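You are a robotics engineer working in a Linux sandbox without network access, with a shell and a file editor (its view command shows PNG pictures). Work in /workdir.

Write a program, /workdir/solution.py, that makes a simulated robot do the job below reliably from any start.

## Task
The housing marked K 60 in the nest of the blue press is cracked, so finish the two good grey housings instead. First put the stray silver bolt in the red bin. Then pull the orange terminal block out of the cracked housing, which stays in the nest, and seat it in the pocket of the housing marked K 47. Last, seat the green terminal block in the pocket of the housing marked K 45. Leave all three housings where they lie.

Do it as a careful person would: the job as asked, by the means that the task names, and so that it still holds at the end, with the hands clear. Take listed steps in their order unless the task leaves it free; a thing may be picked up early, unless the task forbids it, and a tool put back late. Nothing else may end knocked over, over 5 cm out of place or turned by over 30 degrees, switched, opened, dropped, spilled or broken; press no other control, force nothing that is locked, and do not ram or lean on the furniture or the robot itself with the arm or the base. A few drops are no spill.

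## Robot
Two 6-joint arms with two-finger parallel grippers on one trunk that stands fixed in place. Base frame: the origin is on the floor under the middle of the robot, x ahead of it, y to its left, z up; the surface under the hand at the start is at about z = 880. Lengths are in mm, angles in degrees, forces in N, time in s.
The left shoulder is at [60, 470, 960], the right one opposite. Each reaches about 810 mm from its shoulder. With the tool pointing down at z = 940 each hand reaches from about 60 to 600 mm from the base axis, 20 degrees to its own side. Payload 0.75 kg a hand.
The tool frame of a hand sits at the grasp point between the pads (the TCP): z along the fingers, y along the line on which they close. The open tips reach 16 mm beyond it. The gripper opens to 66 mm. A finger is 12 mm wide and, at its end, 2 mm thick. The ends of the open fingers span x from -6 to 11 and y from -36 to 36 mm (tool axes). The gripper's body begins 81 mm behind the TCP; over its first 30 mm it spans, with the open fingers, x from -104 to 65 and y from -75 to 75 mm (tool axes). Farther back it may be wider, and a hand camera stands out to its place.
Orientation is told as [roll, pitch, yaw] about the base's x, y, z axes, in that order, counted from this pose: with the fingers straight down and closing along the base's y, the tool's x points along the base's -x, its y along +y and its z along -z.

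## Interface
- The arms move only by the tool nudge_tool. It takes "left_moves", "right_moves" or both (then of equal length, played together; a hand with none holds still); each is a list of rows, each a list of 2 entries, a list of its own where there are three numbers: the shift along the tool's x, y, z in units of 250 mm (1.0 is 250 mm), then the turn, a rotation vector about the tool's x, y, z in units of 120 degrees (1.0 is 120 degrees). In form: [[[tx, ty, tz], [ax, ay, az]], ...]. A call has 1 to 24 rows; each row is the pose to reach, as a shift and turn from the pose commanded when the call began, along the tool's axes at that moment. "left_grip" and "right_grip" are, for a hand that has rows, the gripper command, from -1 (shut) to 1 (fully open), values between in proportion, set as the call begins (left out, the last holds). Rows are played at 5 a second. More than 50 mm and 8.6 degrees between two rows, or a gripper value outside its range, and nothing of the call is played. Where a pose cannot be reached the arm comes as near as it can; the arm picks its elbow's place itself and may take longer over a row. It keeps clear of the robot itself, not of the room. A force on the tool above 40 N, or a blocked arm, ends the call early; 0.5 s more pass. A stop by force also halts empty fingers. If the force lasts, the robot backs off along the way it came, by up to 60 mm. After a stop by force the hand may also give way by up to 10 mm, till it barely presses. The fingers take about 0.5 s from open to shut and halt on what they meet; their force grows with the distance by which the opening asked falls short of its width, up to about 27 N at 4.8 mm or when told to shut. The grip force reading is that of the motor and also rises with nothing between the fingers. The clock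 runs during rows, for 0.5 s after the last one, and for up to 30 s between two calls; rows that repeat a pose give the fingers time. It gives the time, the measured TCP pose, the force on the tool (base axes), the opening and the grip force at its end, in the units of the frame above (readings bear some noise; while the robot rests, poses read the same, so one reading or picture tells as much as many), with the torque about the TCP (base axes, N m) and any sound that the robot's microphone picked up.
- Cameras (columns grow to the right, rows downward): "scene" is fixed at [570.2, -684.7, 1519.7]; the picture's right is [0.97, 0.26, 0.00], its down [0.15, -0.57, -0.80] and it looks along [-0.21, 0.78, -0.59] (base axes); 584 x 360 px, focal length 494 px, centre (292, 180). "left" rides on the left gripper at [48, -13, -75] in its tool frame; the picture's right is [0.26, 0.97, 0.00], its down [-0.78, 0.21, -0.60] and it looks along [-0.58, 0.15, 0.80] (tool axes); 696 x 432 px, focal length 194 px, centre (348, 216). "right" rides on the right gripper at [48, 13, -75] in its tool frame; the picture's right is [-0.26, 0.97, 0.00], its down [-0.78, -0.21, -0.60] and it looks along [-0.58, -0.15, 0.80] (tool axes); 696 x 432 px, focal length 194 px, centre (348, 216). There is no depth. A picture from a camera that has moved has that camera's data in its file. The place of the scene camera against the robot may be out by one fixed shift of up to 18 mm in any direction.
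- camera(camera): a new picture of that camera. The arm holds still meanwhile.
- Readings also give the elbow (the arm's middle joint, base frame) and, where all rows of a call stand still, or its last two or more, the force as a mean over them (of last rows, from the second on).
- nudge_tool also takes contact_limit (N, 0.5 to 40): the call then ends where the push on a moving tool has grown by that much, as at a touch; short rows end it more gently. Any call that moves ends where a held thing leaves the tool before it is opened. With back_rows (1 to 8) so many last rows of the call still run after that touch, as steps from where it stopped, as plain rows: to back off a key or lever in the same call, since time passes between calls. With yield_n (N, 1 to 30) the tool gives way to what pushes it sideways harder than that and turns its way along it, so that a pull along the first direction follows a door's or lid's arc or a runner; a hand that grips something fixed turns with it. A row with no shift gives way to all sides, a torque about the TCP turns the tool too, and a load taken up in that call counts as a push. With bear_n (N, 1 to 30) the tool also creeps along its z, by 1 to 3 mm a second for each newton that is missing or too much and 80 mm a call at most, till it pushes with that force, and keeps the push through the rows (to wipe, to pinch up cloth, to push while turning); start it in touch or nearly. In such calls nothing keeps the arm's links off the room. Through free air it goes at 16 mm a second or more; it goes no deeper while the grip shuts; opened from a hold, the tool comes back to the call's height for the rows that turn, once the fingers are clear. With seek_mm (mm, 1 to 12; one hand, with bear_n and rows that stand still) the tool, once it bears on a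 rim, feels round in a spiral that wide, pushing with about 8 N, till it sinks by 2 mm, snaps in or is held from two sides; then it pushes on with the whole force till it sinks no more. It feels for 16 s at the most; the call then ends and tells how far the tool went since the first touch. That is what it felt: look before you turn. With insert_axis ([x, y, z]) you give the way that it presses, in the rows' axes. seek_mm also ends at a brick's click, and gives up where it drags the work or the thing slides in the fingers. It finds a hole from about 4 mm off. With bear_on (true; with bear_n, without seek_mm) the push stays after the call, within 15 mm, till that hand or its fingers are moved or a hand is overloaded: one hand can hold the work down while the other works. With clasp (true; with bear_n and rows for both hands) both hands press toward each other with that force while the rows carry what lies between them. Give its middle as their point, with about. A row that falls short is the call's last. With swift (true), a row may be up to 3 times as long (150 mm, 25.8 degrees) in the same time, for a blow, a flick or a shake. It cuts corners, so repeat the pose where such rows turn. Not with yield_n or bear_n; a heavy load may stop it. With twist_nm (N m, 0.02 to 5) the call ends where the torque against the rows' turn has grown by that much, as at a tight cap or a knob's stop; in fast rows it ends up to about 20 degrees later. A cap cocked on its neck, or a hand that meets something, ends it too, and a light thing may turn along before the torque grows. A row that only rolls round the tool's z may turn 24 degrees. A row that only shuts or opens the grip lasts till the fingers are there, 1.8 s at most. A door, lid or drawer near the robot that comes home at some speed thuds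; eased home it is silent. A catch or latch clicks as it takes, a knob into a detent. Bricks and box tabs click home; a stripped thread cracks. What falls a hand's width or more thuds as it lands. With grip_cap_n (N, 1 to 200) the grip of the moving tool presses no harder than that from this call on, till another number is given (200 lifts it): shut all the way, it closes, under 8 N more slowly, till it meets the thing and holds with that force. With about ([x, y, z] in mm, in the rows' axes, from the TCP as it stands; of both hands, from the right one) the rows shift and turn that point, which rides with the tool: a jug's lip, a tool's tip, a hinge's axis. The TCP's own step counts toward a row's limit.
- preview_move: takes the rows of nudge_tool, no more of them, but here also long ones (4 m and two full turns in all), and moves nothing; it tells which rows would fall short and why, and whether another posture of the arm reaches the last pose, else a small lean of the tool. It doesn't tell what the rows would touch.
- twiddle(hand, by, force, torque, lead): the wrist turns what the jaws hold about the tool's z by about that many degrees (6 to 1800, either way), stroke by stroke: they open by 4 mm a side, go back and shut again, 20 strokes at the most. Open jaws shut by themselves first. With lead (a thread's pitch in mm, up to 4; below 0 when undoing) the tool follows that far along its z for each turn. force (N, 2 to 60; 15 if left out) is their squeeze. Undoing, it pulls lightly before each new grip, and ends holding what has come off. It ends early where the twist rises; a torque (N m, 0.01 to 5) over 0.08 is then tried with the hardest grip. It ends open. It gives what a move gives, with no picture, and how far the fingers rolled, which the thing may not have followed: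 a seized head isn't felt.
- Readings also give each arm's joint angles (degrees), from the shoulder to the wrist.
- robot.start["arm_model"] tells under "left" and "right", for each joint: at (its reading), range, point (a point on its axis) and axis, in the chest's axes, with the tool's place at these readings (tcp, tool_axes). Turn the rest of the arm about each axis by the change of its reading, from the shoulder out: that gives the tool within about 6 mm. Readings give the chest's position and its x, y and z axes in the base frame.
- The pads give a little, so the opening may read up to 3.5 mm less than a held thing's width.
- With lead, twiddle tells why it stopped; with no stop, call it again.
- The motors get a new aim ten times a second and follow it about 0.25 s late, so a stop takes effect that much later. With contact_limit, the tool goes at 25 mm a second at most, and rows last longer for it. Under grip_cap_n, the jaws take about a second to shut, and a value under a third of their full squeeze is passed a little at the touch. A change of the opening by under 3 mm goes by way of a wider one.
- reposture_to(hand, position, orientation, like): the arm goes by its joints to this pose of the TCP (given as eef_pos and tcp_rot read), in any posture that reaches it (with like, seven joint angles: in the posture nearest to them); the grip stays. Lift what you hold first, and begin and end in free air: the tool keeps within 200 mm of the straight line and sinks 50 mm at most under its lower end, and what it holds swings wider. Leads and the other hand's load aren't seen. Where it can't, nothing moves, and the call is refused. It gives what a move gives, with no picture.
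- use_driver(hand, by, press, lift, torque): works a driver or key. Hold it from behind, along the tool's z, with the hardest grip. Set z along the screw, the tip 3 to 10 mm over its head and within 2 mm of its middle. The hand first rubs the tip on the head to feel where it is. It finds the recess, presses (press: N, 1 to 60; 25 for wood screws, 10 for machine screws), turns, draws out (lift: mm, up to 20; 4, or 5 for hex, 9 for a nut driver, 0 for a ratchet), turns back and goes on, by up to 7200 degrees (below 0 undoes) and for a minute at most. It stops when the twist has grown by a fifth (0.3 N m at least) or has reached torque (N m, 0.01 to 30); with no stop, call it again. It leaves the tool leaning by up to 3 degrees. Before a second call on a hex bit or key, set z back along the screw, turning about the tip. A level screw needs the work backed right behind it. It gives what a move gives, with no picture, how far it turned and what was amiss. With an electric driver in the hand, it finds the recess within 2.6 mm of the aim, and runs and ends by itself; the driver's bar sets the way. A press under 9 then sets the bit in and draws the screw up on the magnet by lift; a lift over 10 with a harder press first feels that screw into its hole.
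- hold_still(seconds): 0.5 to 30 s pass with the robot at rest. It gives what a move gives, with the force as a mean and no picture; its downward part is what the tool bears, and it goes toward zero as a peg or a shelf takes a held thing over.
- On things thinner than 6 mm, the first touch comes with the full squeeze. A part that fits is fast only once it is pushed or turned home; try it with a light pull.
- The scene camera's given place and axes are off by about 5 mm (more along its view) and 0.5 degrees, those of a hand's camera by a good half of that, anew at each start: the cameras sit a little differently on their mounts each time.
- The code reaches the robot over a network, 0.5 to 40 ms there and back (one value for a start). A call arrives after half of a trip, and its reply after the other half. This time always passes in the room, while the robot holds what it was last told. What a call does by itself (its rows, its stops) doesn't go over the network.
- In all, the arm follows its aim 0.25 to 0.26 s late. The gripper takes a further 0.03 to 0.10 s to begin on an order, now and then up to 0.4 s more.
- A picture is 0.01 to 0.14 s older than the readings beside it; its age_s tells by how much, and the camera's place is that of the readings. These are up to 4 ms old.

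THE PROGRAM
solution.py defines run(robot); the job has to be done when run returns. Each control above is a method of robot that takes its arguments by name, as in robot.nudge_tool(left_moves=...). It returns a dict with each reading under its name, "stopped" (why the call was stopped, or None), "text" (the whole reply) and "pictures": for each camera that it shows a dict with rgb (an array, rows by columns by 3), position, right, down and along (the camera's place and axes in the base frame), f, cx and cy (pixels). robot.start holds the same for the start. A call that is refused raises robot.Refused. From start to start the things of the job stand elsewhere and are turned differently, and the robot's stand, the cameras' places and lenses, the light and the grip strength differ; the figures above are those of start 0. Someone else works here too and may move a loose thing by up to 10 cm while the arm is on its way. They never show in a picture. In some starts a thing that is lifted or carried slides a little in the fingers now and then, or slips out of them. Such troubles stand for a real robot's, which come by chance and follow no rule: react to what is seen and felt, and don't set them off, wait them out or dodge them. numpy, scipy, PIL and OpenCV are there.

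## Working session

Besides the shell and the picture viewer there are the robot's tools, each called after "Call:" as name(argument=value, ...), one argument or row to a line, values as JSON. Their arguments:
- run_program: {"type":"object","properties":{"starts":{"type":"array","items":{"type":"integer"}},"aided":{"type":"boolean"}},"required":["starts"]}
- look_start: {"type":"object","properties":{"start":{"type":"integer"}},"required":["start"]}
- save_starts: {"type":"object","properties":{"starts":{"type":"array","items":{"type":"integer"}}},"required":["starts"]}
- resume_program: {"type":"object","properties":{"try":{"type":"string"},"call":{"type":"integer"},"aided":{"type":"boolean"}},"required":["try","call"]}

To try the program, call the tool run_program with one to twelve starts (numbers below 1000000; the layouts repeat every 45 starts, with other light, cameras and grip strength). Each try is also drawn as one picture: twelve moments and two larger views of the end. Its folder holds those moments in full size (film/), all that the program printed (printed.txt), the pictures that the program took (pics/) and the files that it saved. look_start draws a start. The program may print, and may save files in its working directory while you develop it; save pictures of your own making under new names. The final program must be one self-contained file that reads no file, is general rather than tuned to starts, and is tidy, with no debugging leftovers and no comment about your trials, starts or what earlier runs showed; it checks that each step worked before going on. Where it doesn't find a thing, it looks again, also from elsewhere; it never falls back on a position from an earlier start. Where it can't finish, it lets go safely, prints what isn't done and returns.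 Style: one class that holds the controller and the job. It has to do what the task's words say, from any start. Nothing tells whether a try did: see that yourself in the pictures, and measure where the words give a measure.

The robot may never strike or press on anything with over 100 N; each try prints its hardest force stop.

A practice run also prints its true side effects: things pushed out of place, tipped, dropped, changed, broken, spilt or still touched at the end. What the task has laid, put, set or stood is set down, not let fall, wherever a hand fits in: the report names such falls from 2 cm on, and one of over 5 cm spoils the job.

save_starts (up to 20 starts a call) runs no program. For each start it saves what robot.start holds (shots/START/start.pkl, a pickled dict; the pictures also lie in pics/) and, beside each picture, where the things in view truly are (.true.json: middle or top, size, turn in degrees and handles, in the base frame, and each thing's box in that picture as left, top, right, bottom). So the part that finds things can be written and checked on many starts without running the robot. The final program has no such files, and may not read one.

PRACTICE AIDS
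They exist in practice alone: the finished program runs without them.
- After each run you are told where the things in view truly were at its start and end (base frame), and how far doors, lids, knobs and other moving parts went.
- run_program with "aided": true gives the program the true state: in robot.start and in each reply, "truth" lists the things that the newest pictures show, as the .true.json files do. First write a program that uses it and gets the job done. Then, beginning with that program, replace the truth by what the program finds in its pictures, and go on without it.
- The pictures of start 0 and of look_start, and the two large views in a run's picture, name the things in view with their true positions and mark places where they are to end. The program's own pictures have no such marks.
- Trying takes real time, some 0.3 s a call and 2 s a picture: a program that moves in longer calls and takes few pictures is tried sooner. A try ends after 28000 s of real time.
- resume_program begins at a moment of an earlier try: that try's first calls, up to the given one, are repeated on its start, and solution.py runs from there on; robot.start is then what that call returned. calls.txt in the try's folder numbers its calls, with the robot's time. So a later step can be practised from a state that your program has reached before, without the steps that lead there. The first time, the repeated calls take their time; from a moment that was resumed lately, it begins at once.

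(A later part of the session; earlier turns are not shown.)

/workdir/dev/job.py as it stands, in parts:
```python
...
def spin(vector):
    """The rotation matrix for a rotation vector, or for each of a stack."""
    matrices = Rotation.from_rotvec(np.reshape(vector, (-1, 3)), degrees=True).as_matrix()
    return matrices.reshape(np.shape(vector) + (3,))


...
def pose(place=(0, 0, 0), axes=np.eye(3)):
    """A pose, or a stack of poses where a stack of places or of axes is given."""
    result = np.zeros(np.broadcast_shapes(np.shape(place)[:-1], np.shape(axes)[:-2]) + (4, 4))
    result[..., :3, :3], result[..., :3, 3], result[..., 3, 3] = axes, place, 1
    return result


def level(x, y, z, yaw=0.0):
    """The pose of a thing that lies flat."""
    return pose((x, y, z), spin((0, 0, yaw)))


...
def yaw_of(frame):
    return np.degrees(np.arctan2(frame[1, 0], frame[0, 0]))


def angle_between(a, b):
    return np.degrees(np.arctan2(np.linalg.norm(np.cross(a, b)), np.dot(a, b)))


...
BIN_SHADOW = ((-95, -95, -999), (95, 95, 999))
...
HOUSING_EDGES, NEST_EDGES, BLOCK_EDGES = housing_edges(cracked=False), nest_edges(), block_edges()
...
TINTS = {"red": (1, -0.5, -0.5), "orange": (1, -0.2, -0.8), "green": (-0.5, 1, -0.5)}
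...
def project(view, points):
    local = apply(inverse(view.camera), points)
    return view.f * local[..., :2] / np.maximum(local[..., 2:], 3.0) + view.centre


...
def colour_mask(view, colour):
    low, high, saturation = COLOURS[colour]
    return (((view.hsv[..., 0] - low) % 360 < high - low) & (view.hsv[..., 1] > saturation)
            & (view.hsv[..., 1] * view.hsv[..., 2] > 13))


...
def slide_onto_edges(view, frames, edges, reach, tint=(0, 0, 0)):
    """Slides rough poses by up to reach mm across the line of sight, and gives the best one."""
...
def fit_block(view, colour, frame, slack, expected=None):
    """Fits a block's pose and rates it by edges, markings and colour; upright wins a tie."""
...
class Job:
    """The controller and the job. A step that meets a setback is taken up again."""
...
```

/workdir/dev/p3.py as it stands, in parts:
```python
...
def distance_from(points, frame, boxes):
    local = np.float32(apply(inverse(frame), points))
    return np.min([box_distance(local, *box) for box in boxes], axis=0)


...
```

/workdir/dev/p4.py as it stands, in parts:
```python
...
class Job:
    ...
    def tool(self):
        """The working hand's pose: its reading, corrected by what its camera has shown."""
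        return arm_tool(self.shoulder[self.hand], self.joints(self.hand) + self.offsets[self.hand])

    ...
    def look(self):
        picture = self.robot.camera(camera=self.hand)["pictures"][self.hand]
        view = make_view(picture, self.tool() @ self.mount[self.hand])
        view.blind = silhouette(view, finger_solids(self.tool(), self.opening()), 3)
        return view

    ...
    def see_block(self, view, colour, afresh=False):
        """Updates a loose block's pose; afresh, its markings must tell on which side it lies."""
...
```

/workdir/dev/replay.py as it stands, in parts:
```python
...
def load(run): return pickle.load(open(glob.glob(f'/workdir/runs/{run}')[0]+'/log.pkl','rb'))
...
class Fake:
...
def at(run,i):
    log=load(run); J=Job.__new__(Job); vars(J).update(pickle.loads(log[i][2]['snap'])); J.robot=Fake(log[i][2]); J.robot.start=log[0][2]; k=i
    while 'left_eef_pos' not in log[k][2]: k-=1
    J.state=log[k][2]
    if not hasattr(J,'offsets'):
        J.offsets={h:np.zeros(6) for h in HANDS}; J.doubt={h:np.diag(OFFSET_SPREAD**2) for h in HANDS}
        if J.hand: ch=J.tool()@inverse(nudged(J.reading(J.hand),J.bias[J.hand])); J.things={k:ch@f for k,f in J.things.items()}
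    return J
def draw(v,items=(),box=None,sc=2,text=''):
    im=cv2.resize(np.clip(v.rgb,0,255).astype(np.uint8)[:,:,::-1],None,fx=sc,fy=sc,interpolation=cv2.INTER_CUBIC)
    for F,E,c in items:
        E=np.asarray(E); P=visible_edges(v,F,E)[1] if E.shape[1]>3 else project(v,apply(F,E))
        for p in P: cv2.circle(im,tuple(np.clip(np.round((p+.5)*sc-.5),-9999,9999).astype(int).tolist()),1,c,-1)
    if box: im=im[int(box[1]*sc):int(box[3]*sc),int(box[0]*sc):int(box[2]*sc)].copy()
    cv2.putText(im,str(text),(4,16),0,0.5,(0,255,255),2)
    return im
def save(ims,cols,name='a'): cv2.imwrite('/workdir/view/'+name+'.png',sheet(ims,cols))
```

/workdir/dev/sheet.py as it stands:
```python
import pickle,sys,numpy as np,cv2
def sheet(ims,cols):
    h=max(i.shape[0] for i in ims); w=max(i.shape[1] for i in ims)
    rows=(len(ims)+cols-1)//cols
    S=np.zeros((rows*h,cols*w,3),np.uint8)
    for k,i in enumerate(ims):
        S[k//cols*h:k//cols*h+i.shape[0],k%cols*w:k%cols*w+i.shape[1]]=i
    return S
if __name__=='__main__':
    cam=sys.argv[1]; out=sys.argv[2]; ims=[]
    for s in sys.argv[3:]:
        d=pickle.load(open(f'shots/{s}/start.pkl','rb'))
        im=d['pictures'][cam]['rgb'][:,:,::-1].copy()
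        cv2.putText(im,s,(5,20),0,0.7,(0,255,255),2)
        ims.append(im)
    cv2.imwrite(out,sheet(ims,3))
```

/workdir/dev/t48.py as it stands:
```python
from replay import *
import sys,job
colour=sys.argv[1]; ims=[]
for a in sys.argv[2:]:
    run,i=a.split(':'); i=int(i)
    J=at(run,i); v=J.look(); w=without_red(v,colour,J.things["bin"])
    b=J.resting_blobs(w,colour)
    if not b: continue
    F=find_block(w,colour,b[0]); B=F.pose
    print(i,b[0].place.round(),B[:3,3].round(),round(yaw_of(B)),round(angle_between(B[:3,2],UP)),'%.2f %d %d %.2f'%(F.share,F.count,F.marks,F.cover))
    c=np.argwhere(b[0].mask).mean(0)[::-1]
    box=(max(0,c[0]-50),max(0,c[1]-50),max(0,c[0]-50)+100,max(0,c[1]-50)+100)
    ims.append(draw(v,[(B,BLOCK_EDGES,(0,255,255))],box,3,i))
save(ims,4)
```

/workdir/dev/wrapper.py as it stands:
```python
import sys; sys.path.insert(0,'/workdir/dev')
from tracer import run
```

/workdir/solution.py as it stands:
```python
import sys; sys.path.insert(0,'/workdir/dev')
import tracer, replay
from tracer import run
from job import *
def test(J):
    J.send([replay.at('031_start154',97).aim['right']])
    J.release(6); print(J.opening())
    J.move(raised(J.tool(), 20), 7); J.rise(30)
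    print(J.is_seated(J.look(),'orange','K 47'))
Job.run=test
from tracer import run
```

```bash
cd /workdir/dev; cp wrapper.py ../solution.py; python - <<'E'
from replay import *
L=load('033_start154')
for i in range(2,len(L)):
    if L[i][0]=='nudge_tool': print(i,L[i][2]['time_s'],L[i][1].get('right_grip'),L[i][2]['right_opening'],L[i][2]['right_finger_force'],L[i][2]['right_contact_force'],L[i][2]['right_eef_pos'])
E
./sm 031_start182 | sed -n 8,60p;  ./sm 031_start189 | sed -n 8,40p; ./sm 031_start192 | sed -n 8,40p
```

```text
2 144.1 None 36.4 22.4 [2.1, 3.7, 0.0] [400.8, -219.2, 907.2]
3 150.9 0.2848484848484849 37.4 0.0 [0.2, 1.3, 1.0] [401.1, -219.3, 907.9]
4 151.8 0.1333333333333333 37.4 0.2 [-0.6, 0.9, 0.2] [401.0, -219.4, 907.8]
5 153.4 None 37.8 4.0 [0.2, 2.3, -2.5] [400.9, -218.8, 911.5]
6 154.7 0.2848484848484849 39.6 0.1 [2.8, 2.1, -9.0] [401.1, -218.7, 911.9]
7 155.8 0.1333333333333333 37.5 3.4 [2.0, 1.6, -3.1] [401.0, -218.8, 912.3]
8 157.1 None 39.2 0.0 [1.6, 2.5, 1.3] [399.7, -219.3, 914.9]
10 159.7 None 37.5 3.4 [1.1, -0.9, -8.1] [400.6, -219.3, 915.6]
11 161.6 0.2848484848484849 39.2 0.1 [1.4, 1.0, -0.4] [400.6, -219.4, 915.5]
12 163.2 0.1333333333333333 37.6 0.1 [1.3, 2.2, 2.3] [400.6, -219.4, 915.5]
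13 164.3 None 37.5 0.1 [4.8, 3.9, -7.1] [399.9, -219.1, 917.3]
14 166.3 0.2848484848484849 42.1 0.0 [0.8, 1.5, 1.0] [400.1, -219.1, 917.4]
15 167.8 None 42.1 0.1 [1.2, -0.6, -9.1] [398.6, -218.7, 934.5]
16 169.3 None 42.1 0.1 [2.3, -1.2, -9.8] [394.8, -216.9, 962.7]
 45 > pick orange (orange,K 60) t=78
 62 > set_down [ 59.9 -469.9 960.1] t=96
 66 XX travel orange: slipped out of the fingers
 69 TRUE terminal block [642 -25 943 -90 0]
 71 > pull_orange t=110
 75 > pick orange (orange,K 60) t=116
 77 XX pick orange: not where it was
 81 > pull_orange t=125
 85 > pick orange (orange,K 60) t=131
 87 XX pick orange: not where it was
 91 > pull_orange t=139
 95 > pick orange (orange,K 60) t=145
 97 XX pick orange: not where it was
101 > pull_orange t=153
105 > pick orange (orange,K 60) t=159
107 XX pick orange: not where it was
111 > pull_orange t=168
115 > pick orange (orange,K 60) t=174
117 XX pick orange: not where it was
121 > pull_orange t=184
125 > pick orange (orange,K 60) t=189
127 XX pick orange: not where it was
131 > pull_orange t=198
133 > pick orange (orange,K 60) t=201
135 XX pick orange: not where it was
137 > pull_orange t=208
141 > pick orange (orange,K 60) t=213
143 XX pick orange: not where it was
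145 > pull_orange t=219
149 > pick orange (orange,K 60) t=223
151 XX pick orange: not where it was
160 > pick orange (orange,K 60) t=244
177 > set_down [ 59.9 -469.9 960.1] t=270
186 TRUE terminal block [ 503 -346 893 -168 0]
186 > pick orange (orange) t=290
200 > insert K 47 t=304
202 XX misfit K 47: not where it was
203 > insert K 47 t=310
227 TRUE terminal block [ 418 -207 901 -90 0]
228 cpu 30 
 60 > set_down [ 60. -470.2 960.2] t=99
 64 XX travel orange: slipped out of the fingers
 67 TRUE terminal block [657 71 937 -92 39]
 72 > pick orange (orange,K 60) t=120
 81 TRUE terminal block [659 71 937 -92 32]
 83 TRUE terminal block [660 71 936 -92 28]
 85 TRUE terminal block [663 69 936 -90 25]
 86 !! nudge_tool ['left hand out of reach, approached as far as the arm can: row 2 (row 2
 87 XX move left hand: out of reach
 97 > pick orange (orange,K 60) t=159
107 XX pick orange: not where it was
115 > pick orange (orange,K 60) t=191
125 XX pick orange: not where it was
133 > pick orange (orange,K 60) t=222
148 > set_down [ 60. -470.2 960.2] t=242
160 TRUE terminal block [285 -89 893 -18 90]
160 > pick orange (orange) t=271
179 > set_down [ 60. -470.2 960.2] t=299
190 TRUE terminal block [ 323 -134 893 -106 0]
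190 > pick orange (orange) t=328
206 > insert K 47 t=343
234 TRUE terminal block [ 420 -107 901 -90 0]
235 cpu 34 
 47 > slide_bin [-77.9 45. 0. ] t=80
 47 > pick bin () t=80
 63 TRUE bolt [ 391 13 892 -142 60]
 63 TRUE red reject bin [372 9 920 157 0]
 78 > set_down [ 60.1 -470. 960. ] t=115
 82 XX travel orange: slipped out of the fingers
 85 TRUE terminal block [ 539 12 893 -163 180]
 93 > pick orange (orange) t=143
 97 XX pick orange: not where it was
100 > pick orange (orange) t=162
100 > slide_bin [-46. -46. 0.] t=162
100 > pick bin () t=162
120 TRUE bolt [ 345 -33 892 -142 60]
120 TRUE red reject bin [326 -37 920 158 0]
128 XX pick orange: not where it was
135 > pick orange (orange) t=227
141 XX pick orange: not where it was
147 > pick orange (orange) t=261
149 XX pick orange: not where it was
151 > pick orange (orange) t=269
153 XX pick orange: not where it was
155 > pick orange (orange) t=277
169 > set_down [ 60.1 -470. 960. ] t=292
179 TRUE bolt [ 335 -33 892 -139 60]
179 TRUE red reject bin [315 -37 920 161 0]
179 TRUE terminal block [501 -33 893 10 90]
179 > pick orange (orange) t=321
193 > set_down [ 60.1 -470. 960. ] t=337
203 TRUE terminal block [ 347 -357 893 16 0]
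203 > pick orange (orange) t=358
217 > insert K 47 t=370
243 TRUE terminal block [ 419 -208 901 -90 0]
243 > slide_bin [123.2 2.5 0. ] t=395
```

```bash
cd /workdir/dev; ./tr 031_start192 83 100 ranked; ./tr 031_start192 121 169 "ranked\| > "
```

```text
 83 travel <576 -51 1008.4 y-135 t135> err [-0.2 0.1 -1.4] q [ 38 47 46 8 42 -11]
 85 TRUE terminal block [ 539 12 893 -163 180]
 85 see_nest True <660 -27 929.9 y-90 t0> [0.35 104 -3]
 85 is_seated orange K 60 -> False
 86 travel <568 -37 1008.4 y-165 t135> err [-0.1 0.7 -1.9] q [ 47 53 36 -27 53 41]
 87 see_nest True <660 -27 930.2 y-90 t0> [0.65 194 47]
 87 is_seated orange K 60 -> False
 87 > find_loose_block orange t=131
 87 > park t=131
 89 travel <313 -470 1126.0 y180 t180> err [ 0.2 -0.7 3.6] q [ 0 -8 85 0 102 1]
 90 > park t=137
 92 travel <521 35 1010.4 y135 t150> err [-1.1 -1.2 1.6] q [-43 51 34 2 66 2]
 93 find_block -> {pose=<533 4 892.6 y-167 t179> share=0.82 count=89 marks=26.60 cover=0.95 score=2.14 sure=True}
 93 see_block True <533 4 892.7 y-166 t180> [0.78 84 19]
 93 > pick orange (orange) t=143
 93 > park t=143
 94 travel <313 470 1126.0 y180 t180> err [-0.3 0.4 1.3] q [ 0 -7 85 3 102 1]
 96 travel <536 -43 992.4 y-86 t125> err [-0.1 -1.2 -2.6] q [ 28 56 38 53 68 -78]
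 97 find_block -> {pose=<537 8 894.2 y-160 t91> share=0.54 count=75 marks=25.31 cover=0.85 score=1.73 sure=False}
 97 see_block False <539 3 894.0 y0 t0> [0.48 67 15]
 97 XX pick orange: not where it was
 98 > seat orange K 47 t=159
 98 > find_loose_block orange t=159
 99 travel <514 -23 1010.4 y-135 t150> err [-0.2 0.1 0.6] q [44 51 32 1 66 0]
100 find_block -> {pose=<539 12 892.4 y18 t178> share=0.71 count=79 marks=29.60 cover=0.86 score=1.99 sure=True}
100 see_block True <539 12 892.4 y18 t180> [0.55 30 0]
100 > pick orange (orange) t=162
100 > slide_bin [-46. -46. 0.] t=162
100 > pick bin () t=162
122 travel <313 -470 1126.0 y180 t180> err [ 1.6 -2. 2.3] q [ 0 -8 85 0 101 0]
123 travel <527 50 993.3 y108 t135> err [-0.7 0.4 -0.5] q [-34 45 54 -32 50 55]
124 find_block -> {pose=<534 -1 895.0 y-165 t26> share=0.58 count=48 marks=12.53 cover=0.83 score=1.62 sure=True}
124 see_block True <534 -1 895.0 y-165 t26> [0.67 37 0]
125 travel <313 470 1126.0 y180 t180> err [ 0.9 -0.4 -0.4] q [ 0 -7 86 3 102 1]
127 travel <525 -33 994.1 y-172 t148> err [0.5 0.6 1. ] q [38 54 31 17 67 24]
128 find_block -> {pose=<539 14 881.0 y158 t85> share=0.54 count=34 marks=0.00 cover=0.80 score=1.26 sure=False}
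128 see_block False <530 2 894.0 y0 t0> [0.34 39 -1]
128 XX pick orange: not where it was
129 travel <505 -23 1010.4 y-135 t150> err [ 0.2 0.8 -0.4] q [45 49 36 0 64 1]
131 find_block -> {pose=<546 18 873.0 y-165 t172> share=0.51 count=65 marks=14.75 cover=0.80 score=1.48 sure=False}
131 see_block False <528 3 894.0 y0 t0> [0.60 33 0]
132 travel <313 -470 1126.0 y180 t180> err [ 1.1 -0.5 1.1] q [ 0 -8 85 0 101 1]
134 travel <521 35 1010.4 y135 t150> err [-0.8 -1.3 0.7] q [-43 50 35 2 65 3]
135 find_block -> {pose=<533 4 893.1 y-166 t179> share=0.86 count=96 marks=26.31 cover=0.95 score=2.17 sure=True}
135 see_block True <533 3 893.0 y-166 t180> [0.81 90 25]
136 travel <523 42 993.9 y104 t135> err [ 0.5 0.3 -2.8] q [-34 47 51 -34 52 58]
137 find_block -> {pose=<533 -2 895.0 y-166 t27> share=0.59 count=49 marks=11.24 cover=0.84 score=1.62 sure=True}
137 see_block True <533 -2 895.0 y-166 t27> [0.70 44 0]
138 travel <313 470 1126.0 y180 t180> err [ 0.6 -0.5 -0.2] q [ 0 -7 86 3 101 1]
140 travel <525 -33 994.1 y-173 t148> err [-0.8 -0.2 2.7] q [38 54 32 17 67 25]
141 find_block -> {pose=<533 5 903.5 y-150 t80> share=0.59 count=37 marks=0.00 cover=0.80 score=1.30 sure=True}
141 see_block False <530 2 894.0 y0 t0> [0.30 34 1]
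141 XX pick orange: not where it was
142 travel <505 -23 1010.4 y-135 t150> err [-0.6 1.2 -1.2] q [45 49 36 0 64 1]
143 find_block -> {pose=<545 18 873.9 y-165 t173> share=0.46 count=59 marks=14.37 cover=0.80 score=1.43 sure=False}
143 see_block False <528 3 894.0 y0 t0> [0.53 29 0]
144 travel <313 -470 1126.0 y180 t180> err [-0.1 -1.9 -0.1] q [ 0 -8 86 0 101 1]
146 travel <521 35 1010.4 y135 t150> err [ 0.3 -1.3 0.3] q [-43 51 34 2 66 3]
147 find_block -> {pose=<533 4 892.9 y-166 t179> share=0.85 count=94 marks=26.39 cover=0.95 score=2.16 sure=True}
147 see_block True <532 4 892.9 y-166 t180> [0.77 86 22]
148 travel <522 43 993.8 y104 t135> err [-0.5 0.6 0.7] q [-34 46 51 -33 53 57]
149 find_block -> {pose=<525 27 919.8 y118 t98> share=0.75 count=52 marks=0.00 cover=0.94 score=1.61 sure=True}
149 see_block False <531 7 894.0 y0 t0> [0.54 62 -13]
149 XX pick orange: not where it was
150 travel <505 32 1010.4 y135 t150> err [-0.8 1.1 0.9] q [-44 47 40 2 63 2]
151 find_block -> {pose=<532 3 892.9 y-166 t179> share=0.82 count=91 marks=27.60 cover=0.96 score=2.16 sure=True}
151 see_block True <532 3 892.9 y-166 t180> [0.80 89 27]
152 travel <522 42 993.7 y104 t135> err [-0.7 -0.2 -0.3] q [-34 46 52 -33 51 58]
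153 find_block -> {pose=<526 25 918.2 y119 t144> share=0.75 count=47 marks=0.00 cover=0.94 score=1.61 sure=True}
153 see_block False <530 7 894.0 y0 t0> [0.49 56 -12]
153 XX pick orange: not where it was
154 travel <505 32 1010.4 y135 t150> err [-1.1 1. 0.1] q [-44 47 40 2 63 2]
155 find_block -> {pose=<532 3 892.9 y-166 t180> share=0.88 count=98 marks=32.60 cover=0.94 score=2.29 sure=True}
155 see_block True <532 3 892.9 y-166 t180> [0.88 98 32]
156 travel <522 42 993.8 y104 t135> err [-1. 0.8 -0.1] q [-34 46 52 -33 52 58]
157 see_block True <531 1 893.0 y-165 t180> [0.56 64 -12]
159 move <525 23 963.9 y105 t135> 15 err [-0.4 -0.4 0.3] q [-36 50 50 -33 48 58]
160 see_block True <531 1 893.3 y-165 t180> [0.62 71 -6]
161 move <529 10 939.2 y105 t135> 15 err [ 0.2 0.3 -0.4] q [-37 54 48 -34 46 58]
162 see_block True <532 1 893.1 y-165 t180> [0.74 85 3]
163 move <529 9 924.0 y105 t135> 15 err [0.7 0.1 0.7] q [-37 55 50 -35 44 60]
164 see_block True <531 0 893.3 y-165 t180> [0.66 76 0]
165 move <529 9 914.2 y105 t135> 5 err [ 0.2 0. -0.1] q [-37 55 50 -36 43 62]
166 find_block -> {pose=<525 5 895.8 y100 t18> share=0.77 count=48 marks=0.00 cover=0.87 score=1.64 sure=True}
166 see_block False <528 11 894.8 y0 t0> [0.54 62 -5]
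169 see_held_block False [ 7.5 0. 20.6 -35.1 35.1 -84.9] [0.50 57 -6]
```

```bash
cd /workdir/dev; sed -i 's/w=without_red(v,colour,J.things\["bin"\])/w=v/' t48.py; python t48.py orange 031_start192:{93,97,100,124,128,131,149,166}
```

```text
93 [529.   9. 894.] [533.   4. 893.] -166 179 0.85 94 23 0.94
97 [539.   3. 894.] [537.   8. 894.] -160 91 0.54 75 25 0.85
100 [530.   3. 894.] [539.  12. 892.] 18 178 0.71 79 29 0.86
124 [531.   8. 894.] [534.  -1. 895.] -165 26 0.58 48 12 0.83
128 [530.   2. 894.] [539.  14. 881.] 158 85 0.54 34 0 0.80
131 [528.   3. 894.] [546.  18. 873.] -165 172 0.51 65 14 0.80
149 [531.   7. 894.] [525.  27. 920.] 118 98 0.75 52 0 0.94
166 [528.  11. 895.] [525.   5. 896.] 100 18 0.77 48 0 0.87
```

View /workdir/view/a.png

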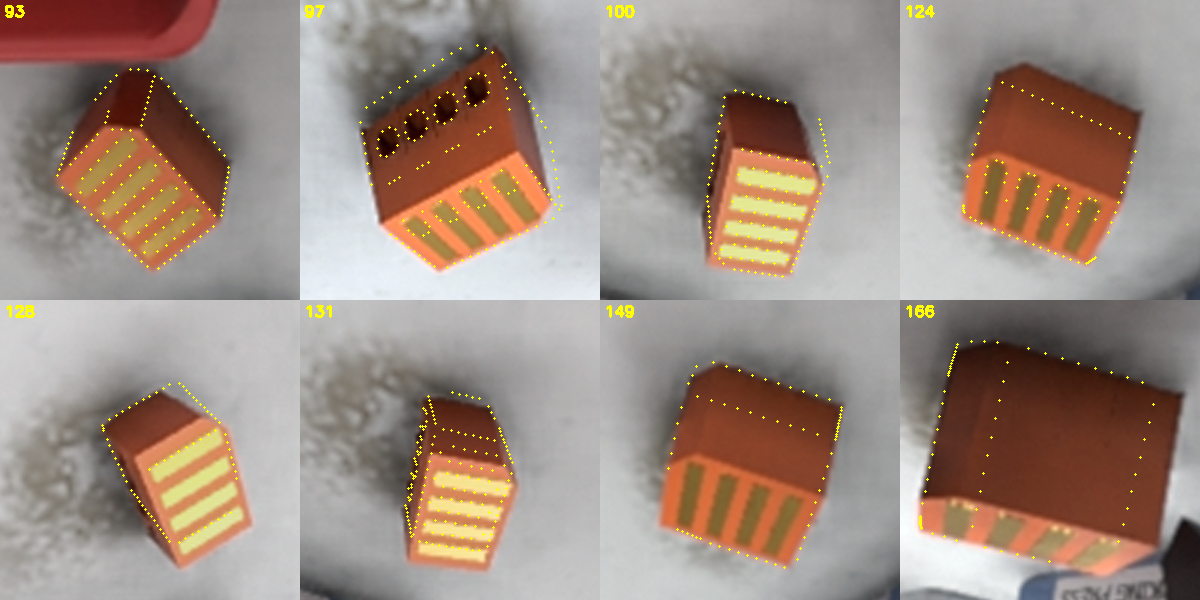

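```bash
cd /workdir/dev; cat t28.py; sed -n 1,45p tracer.py | grep -n -i "true\|truth" ; python - <<'E'
from replay import *
L=load('031_start192'); print([t for t in L[149][2]['truth'] if 'block' in str(t)][:1])
E
```

```text
"""regression on logged block views: tracking fit, fresh fit"""
from replay import *
import re,sys,os
res={}
for run in sorted(os.listdir('../runs')):
    if run<'020' or not os.path.exists(f'../runs/{run}/trace.txt'): continue
    for l in open(f'../runs/{run}/trace.txt'):
        w=l.split()
        if len(w)<3: continue
        if w[1]=='see_block':
            i=int(w[0]); J=at(run,i); v=J.look(); col=min(('green','orange'),key=lambda c:level_gap(J.things[c],J.tool()))
            f=fit_block(v,col,J.things[col],(4,4,4,1.5,1.5,3)); r=['loose',f.share,f.cover,f.marks,f.sure]
            if J.tool()[2,3]>975:
                b=[b for b in colour_blobs(v,col,894) if on_bench(b.place) and 15<b.width<75]
                if b:
                    g=find_block(v,col,b[0]); T=[x for x in load(run)[i][2]['truth'] if x['name']=='terminal block' and np.linalg.norm(np.array(x['centre'])-g.pose[:3,3])<40]
                    if T: r+=[g.sure and g.marks>=6, abs((yaw_of(g.pose)-T[0]['yaw']+180)%360-180)<12 and abs(angle_between(g.pose[:3,2],UP)-T[0]['tilt'])<12,g.marks]
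            res[run,i]=r
        if w[1]=='see_held_block':
            i=int(w[0]); J=at(run,i); v=J.look(); s=J.see_held_block(v); v=J.look(); f=fit_block(v,J.held.name,J.tool()@J.held.pose,(3,3,3,4,4,4))
            res[run,i]=['held',f.share,f.cover,f.marks,s,J.held.pose]
pickle.dump(res,open(sys.argv[1],'wb'))
for k in('loose','held'):
    a=np.array([r[1:5] for r in res.values() if r[0]==k],float); print(k,len(a),a.mean(0))
a=np.array([r[5:] for r in res.values() if r[0]=='loose' and len(r)>5],float); print(len(a),a.mean(0),'wrong accepted',[(k,r[-1]) for k,r in res.items() if r[0]=='loose' and len(r)>5 and r[5] and not r[6]])
4:np.set_printoptions(suppress=True,linewidth=250,precision=1)
25:            for x in (o.get('truth') or []) if n=='camera' else []:
30:                        if len(old) or x['name'] in ('bolt',): say('TRUE',x['name'],key.astype(int))
36:def say(*a): print('%3d'%(len(R.log)-1) if R else '',' '*depth,*a,file=out,flush=True)
[{'name': 'terminal block', 'centre': [539.0, 12.0, 893.0], 'size': [37.0, 27.0, 26.0], 'yaw': -163.0, 'tilt': 180, 'foot_top_z': [880.0, 906.0]}]
```

```bash
cd /workdir/dev; cat > t51.py <<'E'
"""collect views of loose blocks with truth -> tipped.pkl"""
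from replay import *
import re,os
out=[]
for run in sorted(os.listdir('../runs')):
    if run<'020' or not os.path.exists(f'../runs/{run}/log.pkl') or not os.path.exists(f'../runs/{run}/trace.txt'): continue
    done=set(); colour=None
    for l in open(f'../runs/{run}/trace.txt'):
        m=re.search(r'> (find_loose_block|pick) (orange|green)',l)
        if m: colour=m.group(2); afresh=m.group(1)!='pick'
        if ' see_block ' in l and colour:
            i=int(l.split()[0])
            if i in done: continue
            done.add(i); J=at(run,i)
            T=[x for x in load(run)[i][2].get('truth',[]) if x['name']=='terminal block' and np.linalg.norm(np.array(x['centre'][:2])-J.tool()[:2,3])<100]
            if len(T)!=1: continue
            T=T[0]
            if T['tilt']<10 and J.tool()[2,3]<975: continue
            v=J.look(); p=project(v,np.array(T['centre']))
            if not colour_mask(v,colour)[max(0,int(p[1])-40):int(p[1])+40,max(0,int(p[0])-40):int(p[0])+40].sum()>100: continue
            snap={k:x for k,x in vars(J).items() if k not in('robot','setbacks')}; snap['state']={k:x for k,x in J.state.items() if k!='pictures'}
            binned=distance_from(np.array(T['centre']),J.things['bin'],[BIN_SHADOW])<0
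            out.append(SimpleNamespace(run=run,i=i,colour=colour,afresh=afresh,T=T,snap=snap,o=load(run)[i][2],high=J.tool()[2,3]>975,binned=binned))
pickle.dump(out,open('tipped.pkl','wb'))
from collections import Counter
for k,n in sorted(Counter((x.colour,round(x.T['tilt']/30)*30,bool(x.binned),bool(x.high)) for x in out).items()): print(k,n)
E
python t51.py
```

```text
('green', 0, False, True) 202
('green', 0, True, True) 2
('green', 60, False, False) 3
('green', 60, False, True) 3
('green', 90, True, False) 7
('green', 90, True, True) 102
('green', 180, True, False) 6
('green', 180, True, True) 40
('orange', 0, False, True) 131
('orange', 0, True, True) 2
('orange', 30, False, False) 12
('orange', 30, False, True) 36
('orange', 60, False, True) 27
('orange', 60, True, True) 1
('orange', 90, False, False) 46
('orange', 90, False, True) 67
('orange', 90, True, False) 21
('orange', 90, True, True) 72
('orange', 180, False, False) 18
('orange', 180, False, True) 26
('orange', 180, True, False) 6
('orange', 180, True, True) 42
```

```bash
cd /workdir/dev; cat > tip.py <<'E'
from replay import *
D=pickle.load(open('/workdir/dev/tipped.pkl','rb'))
def restore(x):
    J=Job.__new__(Job); vars(J).update(pickle.loads(pickle.dumps(x.snap))); J.robot=Fake(x.o); return J
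E
cat > t52.py <<'E'
from tip import *
ims=[]
for x in D:
    if x.T['tilt']<170 or x.binned: continue
    J=restore(x); v=J.look(); R=spin((0,0,x.T['yaw']))@spin((180,0,0))
    g=slide_onto_edges(v,[pose(x.T['centre'],R)],BLOCK_EDGES,16,TINTS[x.colour])
    f=fit_block(v,x.colour,g,(6,6,6,2,2,3)); f=fit_block(v,x.colour,f.pose,(6,6,6,2,2,3))
    print(x.run,x.i,x.high,f.pose[:3,3].round(),round(yaw_of(f.pose)-x.T['yaw']),'%.2f %d %d %.2f'%(f.share,f.count,f.marks,f.cover))
    if x.run=='031_start192' and x.i in(97,128,149,160) or x.run=='030_start154' and x.i in (47,51):
        c=project(v,f.pose[:3,3]); r=45 if x.high else 60
        ims.append(draw(v,[(f.pose,BLOCK_EDGES,(255,255,0))],(c[0]-r,c[1]-r,c[0]+r,c[1]+r),200/r,x.i))
save(ims,3)
E
python t52.py
```

```text
029_start140 124 False [185. -68. 901.] -2 0.59 75 8 0.98
029_start140 127 True [186. -69. 898.] -2 0.51 57 23 0.92
029_start144 131 True [ 289. -247.  894.] 1 0.81 103 25 0.91
029_start144 133 True [ 288. -247.  895.] 1 0.79 100 29 0.95
029_start144 136 False [ 287. -248.  894.] 1 0.82 97 29 0.95
029_start144 138 False [ 287. -248.  894.] 1 0.80 86 27 0.95
029_start144 140 False [ 287. -248.  893.] 1 0.83 86 22 0.96
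029_start144 142 False [ 287. -248.  893.] 1 0.79 79 19 0.94
030_start154 42 True [571. -29. 893.] -1 0.88 98 29 0.94
030_start154 44 True [571. -31. 894.] -1 0.77 88 18 0.98
030_start154 47 False [571. -31. 893.] -1 0.73 84 15 0.97
030_start154 49 False [556. -34. 905.] 3 0.26 29 -6 0.66
030_start154 51 False [569. -22. 893.] 1 0.30 31 -3 0.65
030_start154 53 False [561. -27. 894.] 3 0.36 21 0 0.76
030_start154 55 False [571. -31. 893.] -1 0.82 55 0 0.96
030_start160 67 True [ 485. -188.  891.] 0 0.42 53 6 0.76
030_start160 69 True [ 481. -179.  893.] 1 0.76 87 11 0.90
030_start160 71 True [ 486. -191.  899.] 1 0.62 69 20 0.64
030_start160 73 True [ 484. -177.  892.] 1 0.77 86 27 0.86
030_start160 75 True [ 484. -179.  893.] 2 0.80 92 28 0.90
030_start160 78 False [ 484. -179.  893.] 1 0.78 90 28 0.90
030_start160 80 False [ 484. -179.  893.] 1 0.77 89 26 0.89
030_start160 82 False [ 484. -179.  892.] 2 0.70 81 21 0.86
030_start160 84 False [ 484. -179.  892.] 1 0.70 80 20 0.82
031_start192 93 True [533.   4. 893.] -4 0.86 95 25 0.94
031_start192 97 True [538.  13. 891.] 1 0.46 59 -8 0.90
031_start192 100 True [539.  12. 893.] 0 0.67 85 25 0.89
031_start192 124 True [533.   1. 893.] -3 0.49 56 -14 0.97
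031_start192 128 True [539.  11. 893.] 0 0.76 97 32 0.90
031_start192 131 True [539.  11. 893.] 0 0.71 90 27 0.90
031_start192 135 True [533.   4. 893.] -3 0.76 84 23 0.95
031_start192 137 True [532.   1. 893.] -2 0.55 63 -12 0.96
031_start192 141 True [540.  12. 892.] 0 0.72 91 28 0.92
031_start192 143 True [539.  12. 893.] 0 0.76 97 30 0.89
031_start192 147 True [533.   4. 893.] -3 0.78 87 22 0.96
031_start192 149 True [532.   1. 893.] -3 0.46 53 -13 0.96
031_start192 151 True [533.   3. 893.] -3 0.80 89 26 0.95
031_start192 153 True [532.   1. 893.] -3 0.50 57 -12 0.96
031_start192 155 True [532.   3. 893.] -3 0.91 101 30 0.94
031_start192 157 True [532.   1. 893.] -3 0.53 61 -12 0.96
031_start192 160 False [532.   1. 894.] -2 0.57 65 -8 0.96
031_start192 162 False [532.   1. 893.] -2 0.70 80 0 0.97
031_start192 164 False [531.   0. 893.] -2 0.65 75 -1 0.96
031_start192 166 False [532.   0. 893.] -1 0.50 57 -6 0.96
```

View /workdir/view/a.png

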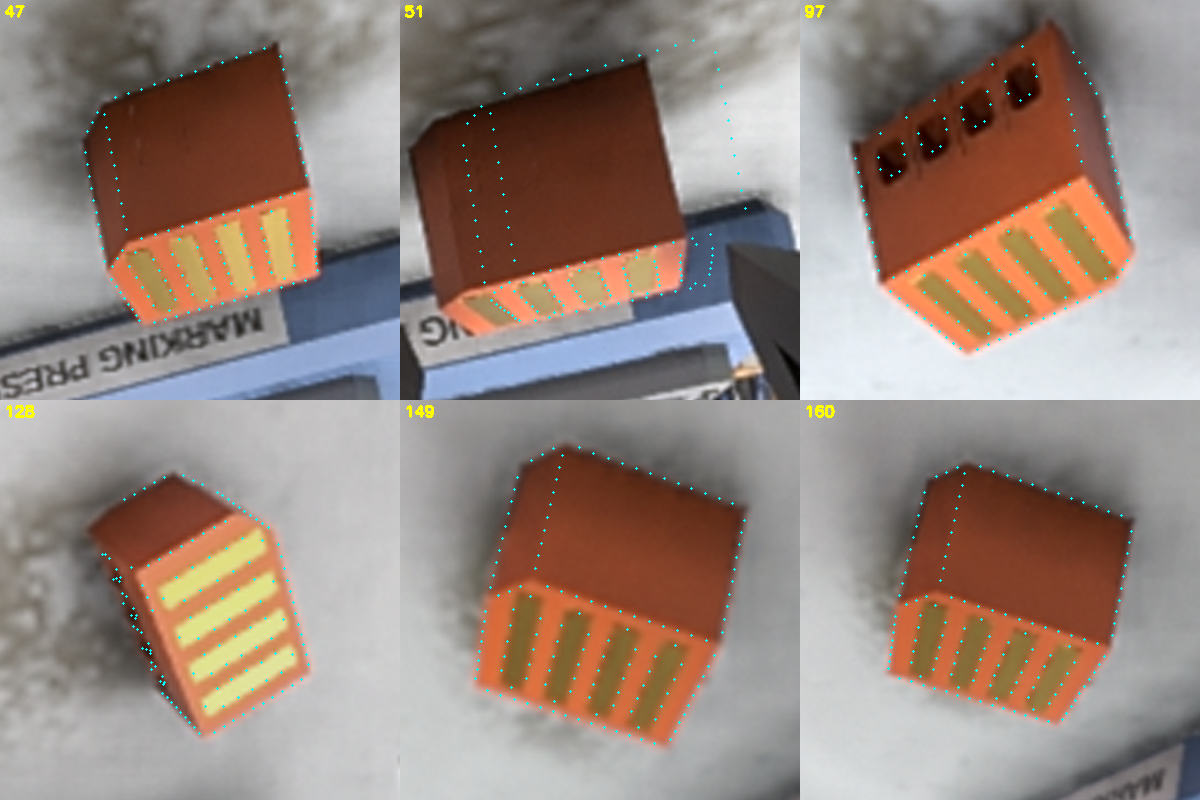

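```bash
cd /workdir/dev; cat > t53.py <<'E'
"""regression: see_block afresh on high views, tracking as logged. usage: t53.py OUT [all]"""
from tip import *
import sys,os
from multiprocessing import Pool
from collections import defaultdict
def judge(B,T):
    tilt=angle_between(B[:3,2],UP)
    ok=np.linalg.norm((B[:3,3]-T['centre'])*(1,1,2.2))<28 and abs(tilt-T['tilt'])<16
    if T['tilt']<45 or T['tilt']>135: ok=ok and abs((yaw_of(B)-T['yaw']+180)%360-180)<15
    return ok
def work(k):
    x=D[k]; r={}
    for mode in ('fresh','track'):
        if (not x.high) if mode=='fresh' else x.afresh: continue
        J=restore(x)
        if mode=='fresh': J.things[x.colour]=level(*x.T['centre'][:2],895)
        elif not judge(J.things[x.colour],x.T): continue
        s=J.see_block(J.look(),x.colour,mode=='fresh'); r[mode]=(bool(s),bool(judge(J.things[x.colour],x.T)))
    return r
if __name__=='__main__':
    cv2.setNumThreads(1)
    K=[k for k,x in enumerate(D) if x.T['tilt']>10 and (not x.binned or k%2) or k%4==0 or len(sys.argv)>2]
    res=dict(zip(K,Pool(2).map(work,K,4))); pickle.dump(res,open('/tmp/'+sys.argv[1],'wb'))
    G=defaultdict(list)
    for k,r in res.items():
        x=D[k]
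        for m,v in r.items(): G[m,bool(x.binned),x.colour,0 if x.T['tilt']<10 else 45 if x.T['tilt']<75 else round(x.T['tilt']/90)*90].append(v)
    for g,v in sorted(G.items()):
        v=np.array(v); print(*g,'n',len(v),'right',(v[:,0]&v[:,1]).sum(),'WRONG',(v[:,0]&~v[:,1]).sum(),'unsure-right',(~v[:,0]&v[:,1]).sum())
E
export OMP_NUM_THREADS=1; time python t53.py base
```

```text
fresh False green 0 n 49 right 47 WRONG 0 unsure-right 0
fresh False green 45 n 3 right 3 WRONG 0 unsure-right 0
fresh False orange 0 n 33 right 31 WRONG 1 unsure-right 0
fresh False orange 45 n 56 right 22 WRONG 3 unsure-right 1
fresh False orange 90 n 74 right 31 WRONG 0 unsure-right 26
fresh False orange 180 n 26 right 11 WRONG 4 unsure-right 0
fresh True green 90 n 76 right 6 WRONG 0 unsure-right 57
fresh True green 180 n 29 right 0 WRONG 6 unsure-right 0
fresh True orange 45 n 1 right 0 WRONG 0 unsure-right 0
fresh True orange 90 n 54 right 15 WRONG 0 unsure-right 24
fresh True orange 180 n 31 right 19 WRONG 5 unsure-right 1
track False green 0 n 9 right 9 WRONG 0 unsure-right 0
track False green 45 n 5 right 5 WRONG 0 unsure-right 0
track False orange 0 n 19 right 19 WRONG 0 unsure-right 0
track False orange 45 n 28 right 26 WRONG 0 unsure-right 0
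track False orange 90 n 61 right 61 WRONG 0 unsure-right 0
track False orange 180 n 25 right 20 WRONG 1 unsure-right 0
track True green 180 n 1 right 0 WRONG 1 unsure-right 0
track True orange 90 n 34 right 26 WRONG 1 unsure-right 0
track True orange 180 n 6 right 6 WRONG 0 unsure-right 0
real	3m35.184s
user	7m2.140s
sys	0m1.071s
```

```bash
cd /workdir; ls dev; wc -l dev/p?.py dev/job.py; cat dev/faults.txt; cat solution.py
```

```text
__pycache__
astdiff.py
ba.py
ba_b.pkl
ba_b.py
ba_b2.pkl
ba_b2.py
ba_f.py
ba_h.pkl
ba_h.py
ba_h2.pkl
ba_h2.py
base.py
build.sh
crop.py
e1.py
e2.py
e3.py
e4.py
e5.py
ed.py
exp_trim.py
faults.py
faults.txt
harness.py
job.py
job_v1.py
job_v2.py
job_v3.py
job_v4.py
job_v5.py
job_v5a.py
lag.pkl
p1.py
p2.py
p3.py
p4.py
p4_v1.bak
p4_v3.txt
plot.py
replay.py
resume.txt
same.py
sheet.py
sm
t1.py
t10.py
t11.py
t12.py
t13.py
t14.py
t15.py
t16.py
t17.py
t18.py
t19.py
t2.py
t20.py
t21.py
t22.py
t23.py
t24.py
t25.py
t26.py
t27.py
t28.py
t29.py
t3.py
t30.py
t31.py
t32.py
t33.py
t34.py
t35.py
t36.py
t37.py
t38.py
t39.py
t4.py
t40.py
t41.py
t42.py
t43.py
t44.py
t45.py
t46.py
t47.py
t48.py
t49.py
t5.py
t50.py
t51.py
t52.py
t53.py
t6.py
t7.py
t8.py
t9.py
t_scene.py
tip.py
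tipped.pkl
tr
tracer.py
vis.py
wrapper.py
   288 dev/p1.py
   595 dev/p2.py
   175 dev/p3.py
   956 dev/p4.py
  2014 dev/job.py
  4028 total
154 orange dist 52 skip=green,bolt
142 green bin 30 0 125 skip=bolt,orange
184 green bin -20 30 120 skip=bolt,orange
185 orange bin 10 -10 130 skip=green
182 orange dist 38 skip=green
189 orange dist 47 skip=green
192 orange dist 58 skip=green
196 orange dist 80 skip=green
import sys; sys.path.insert(0,'/workdir/dev')
from tracer import run
```

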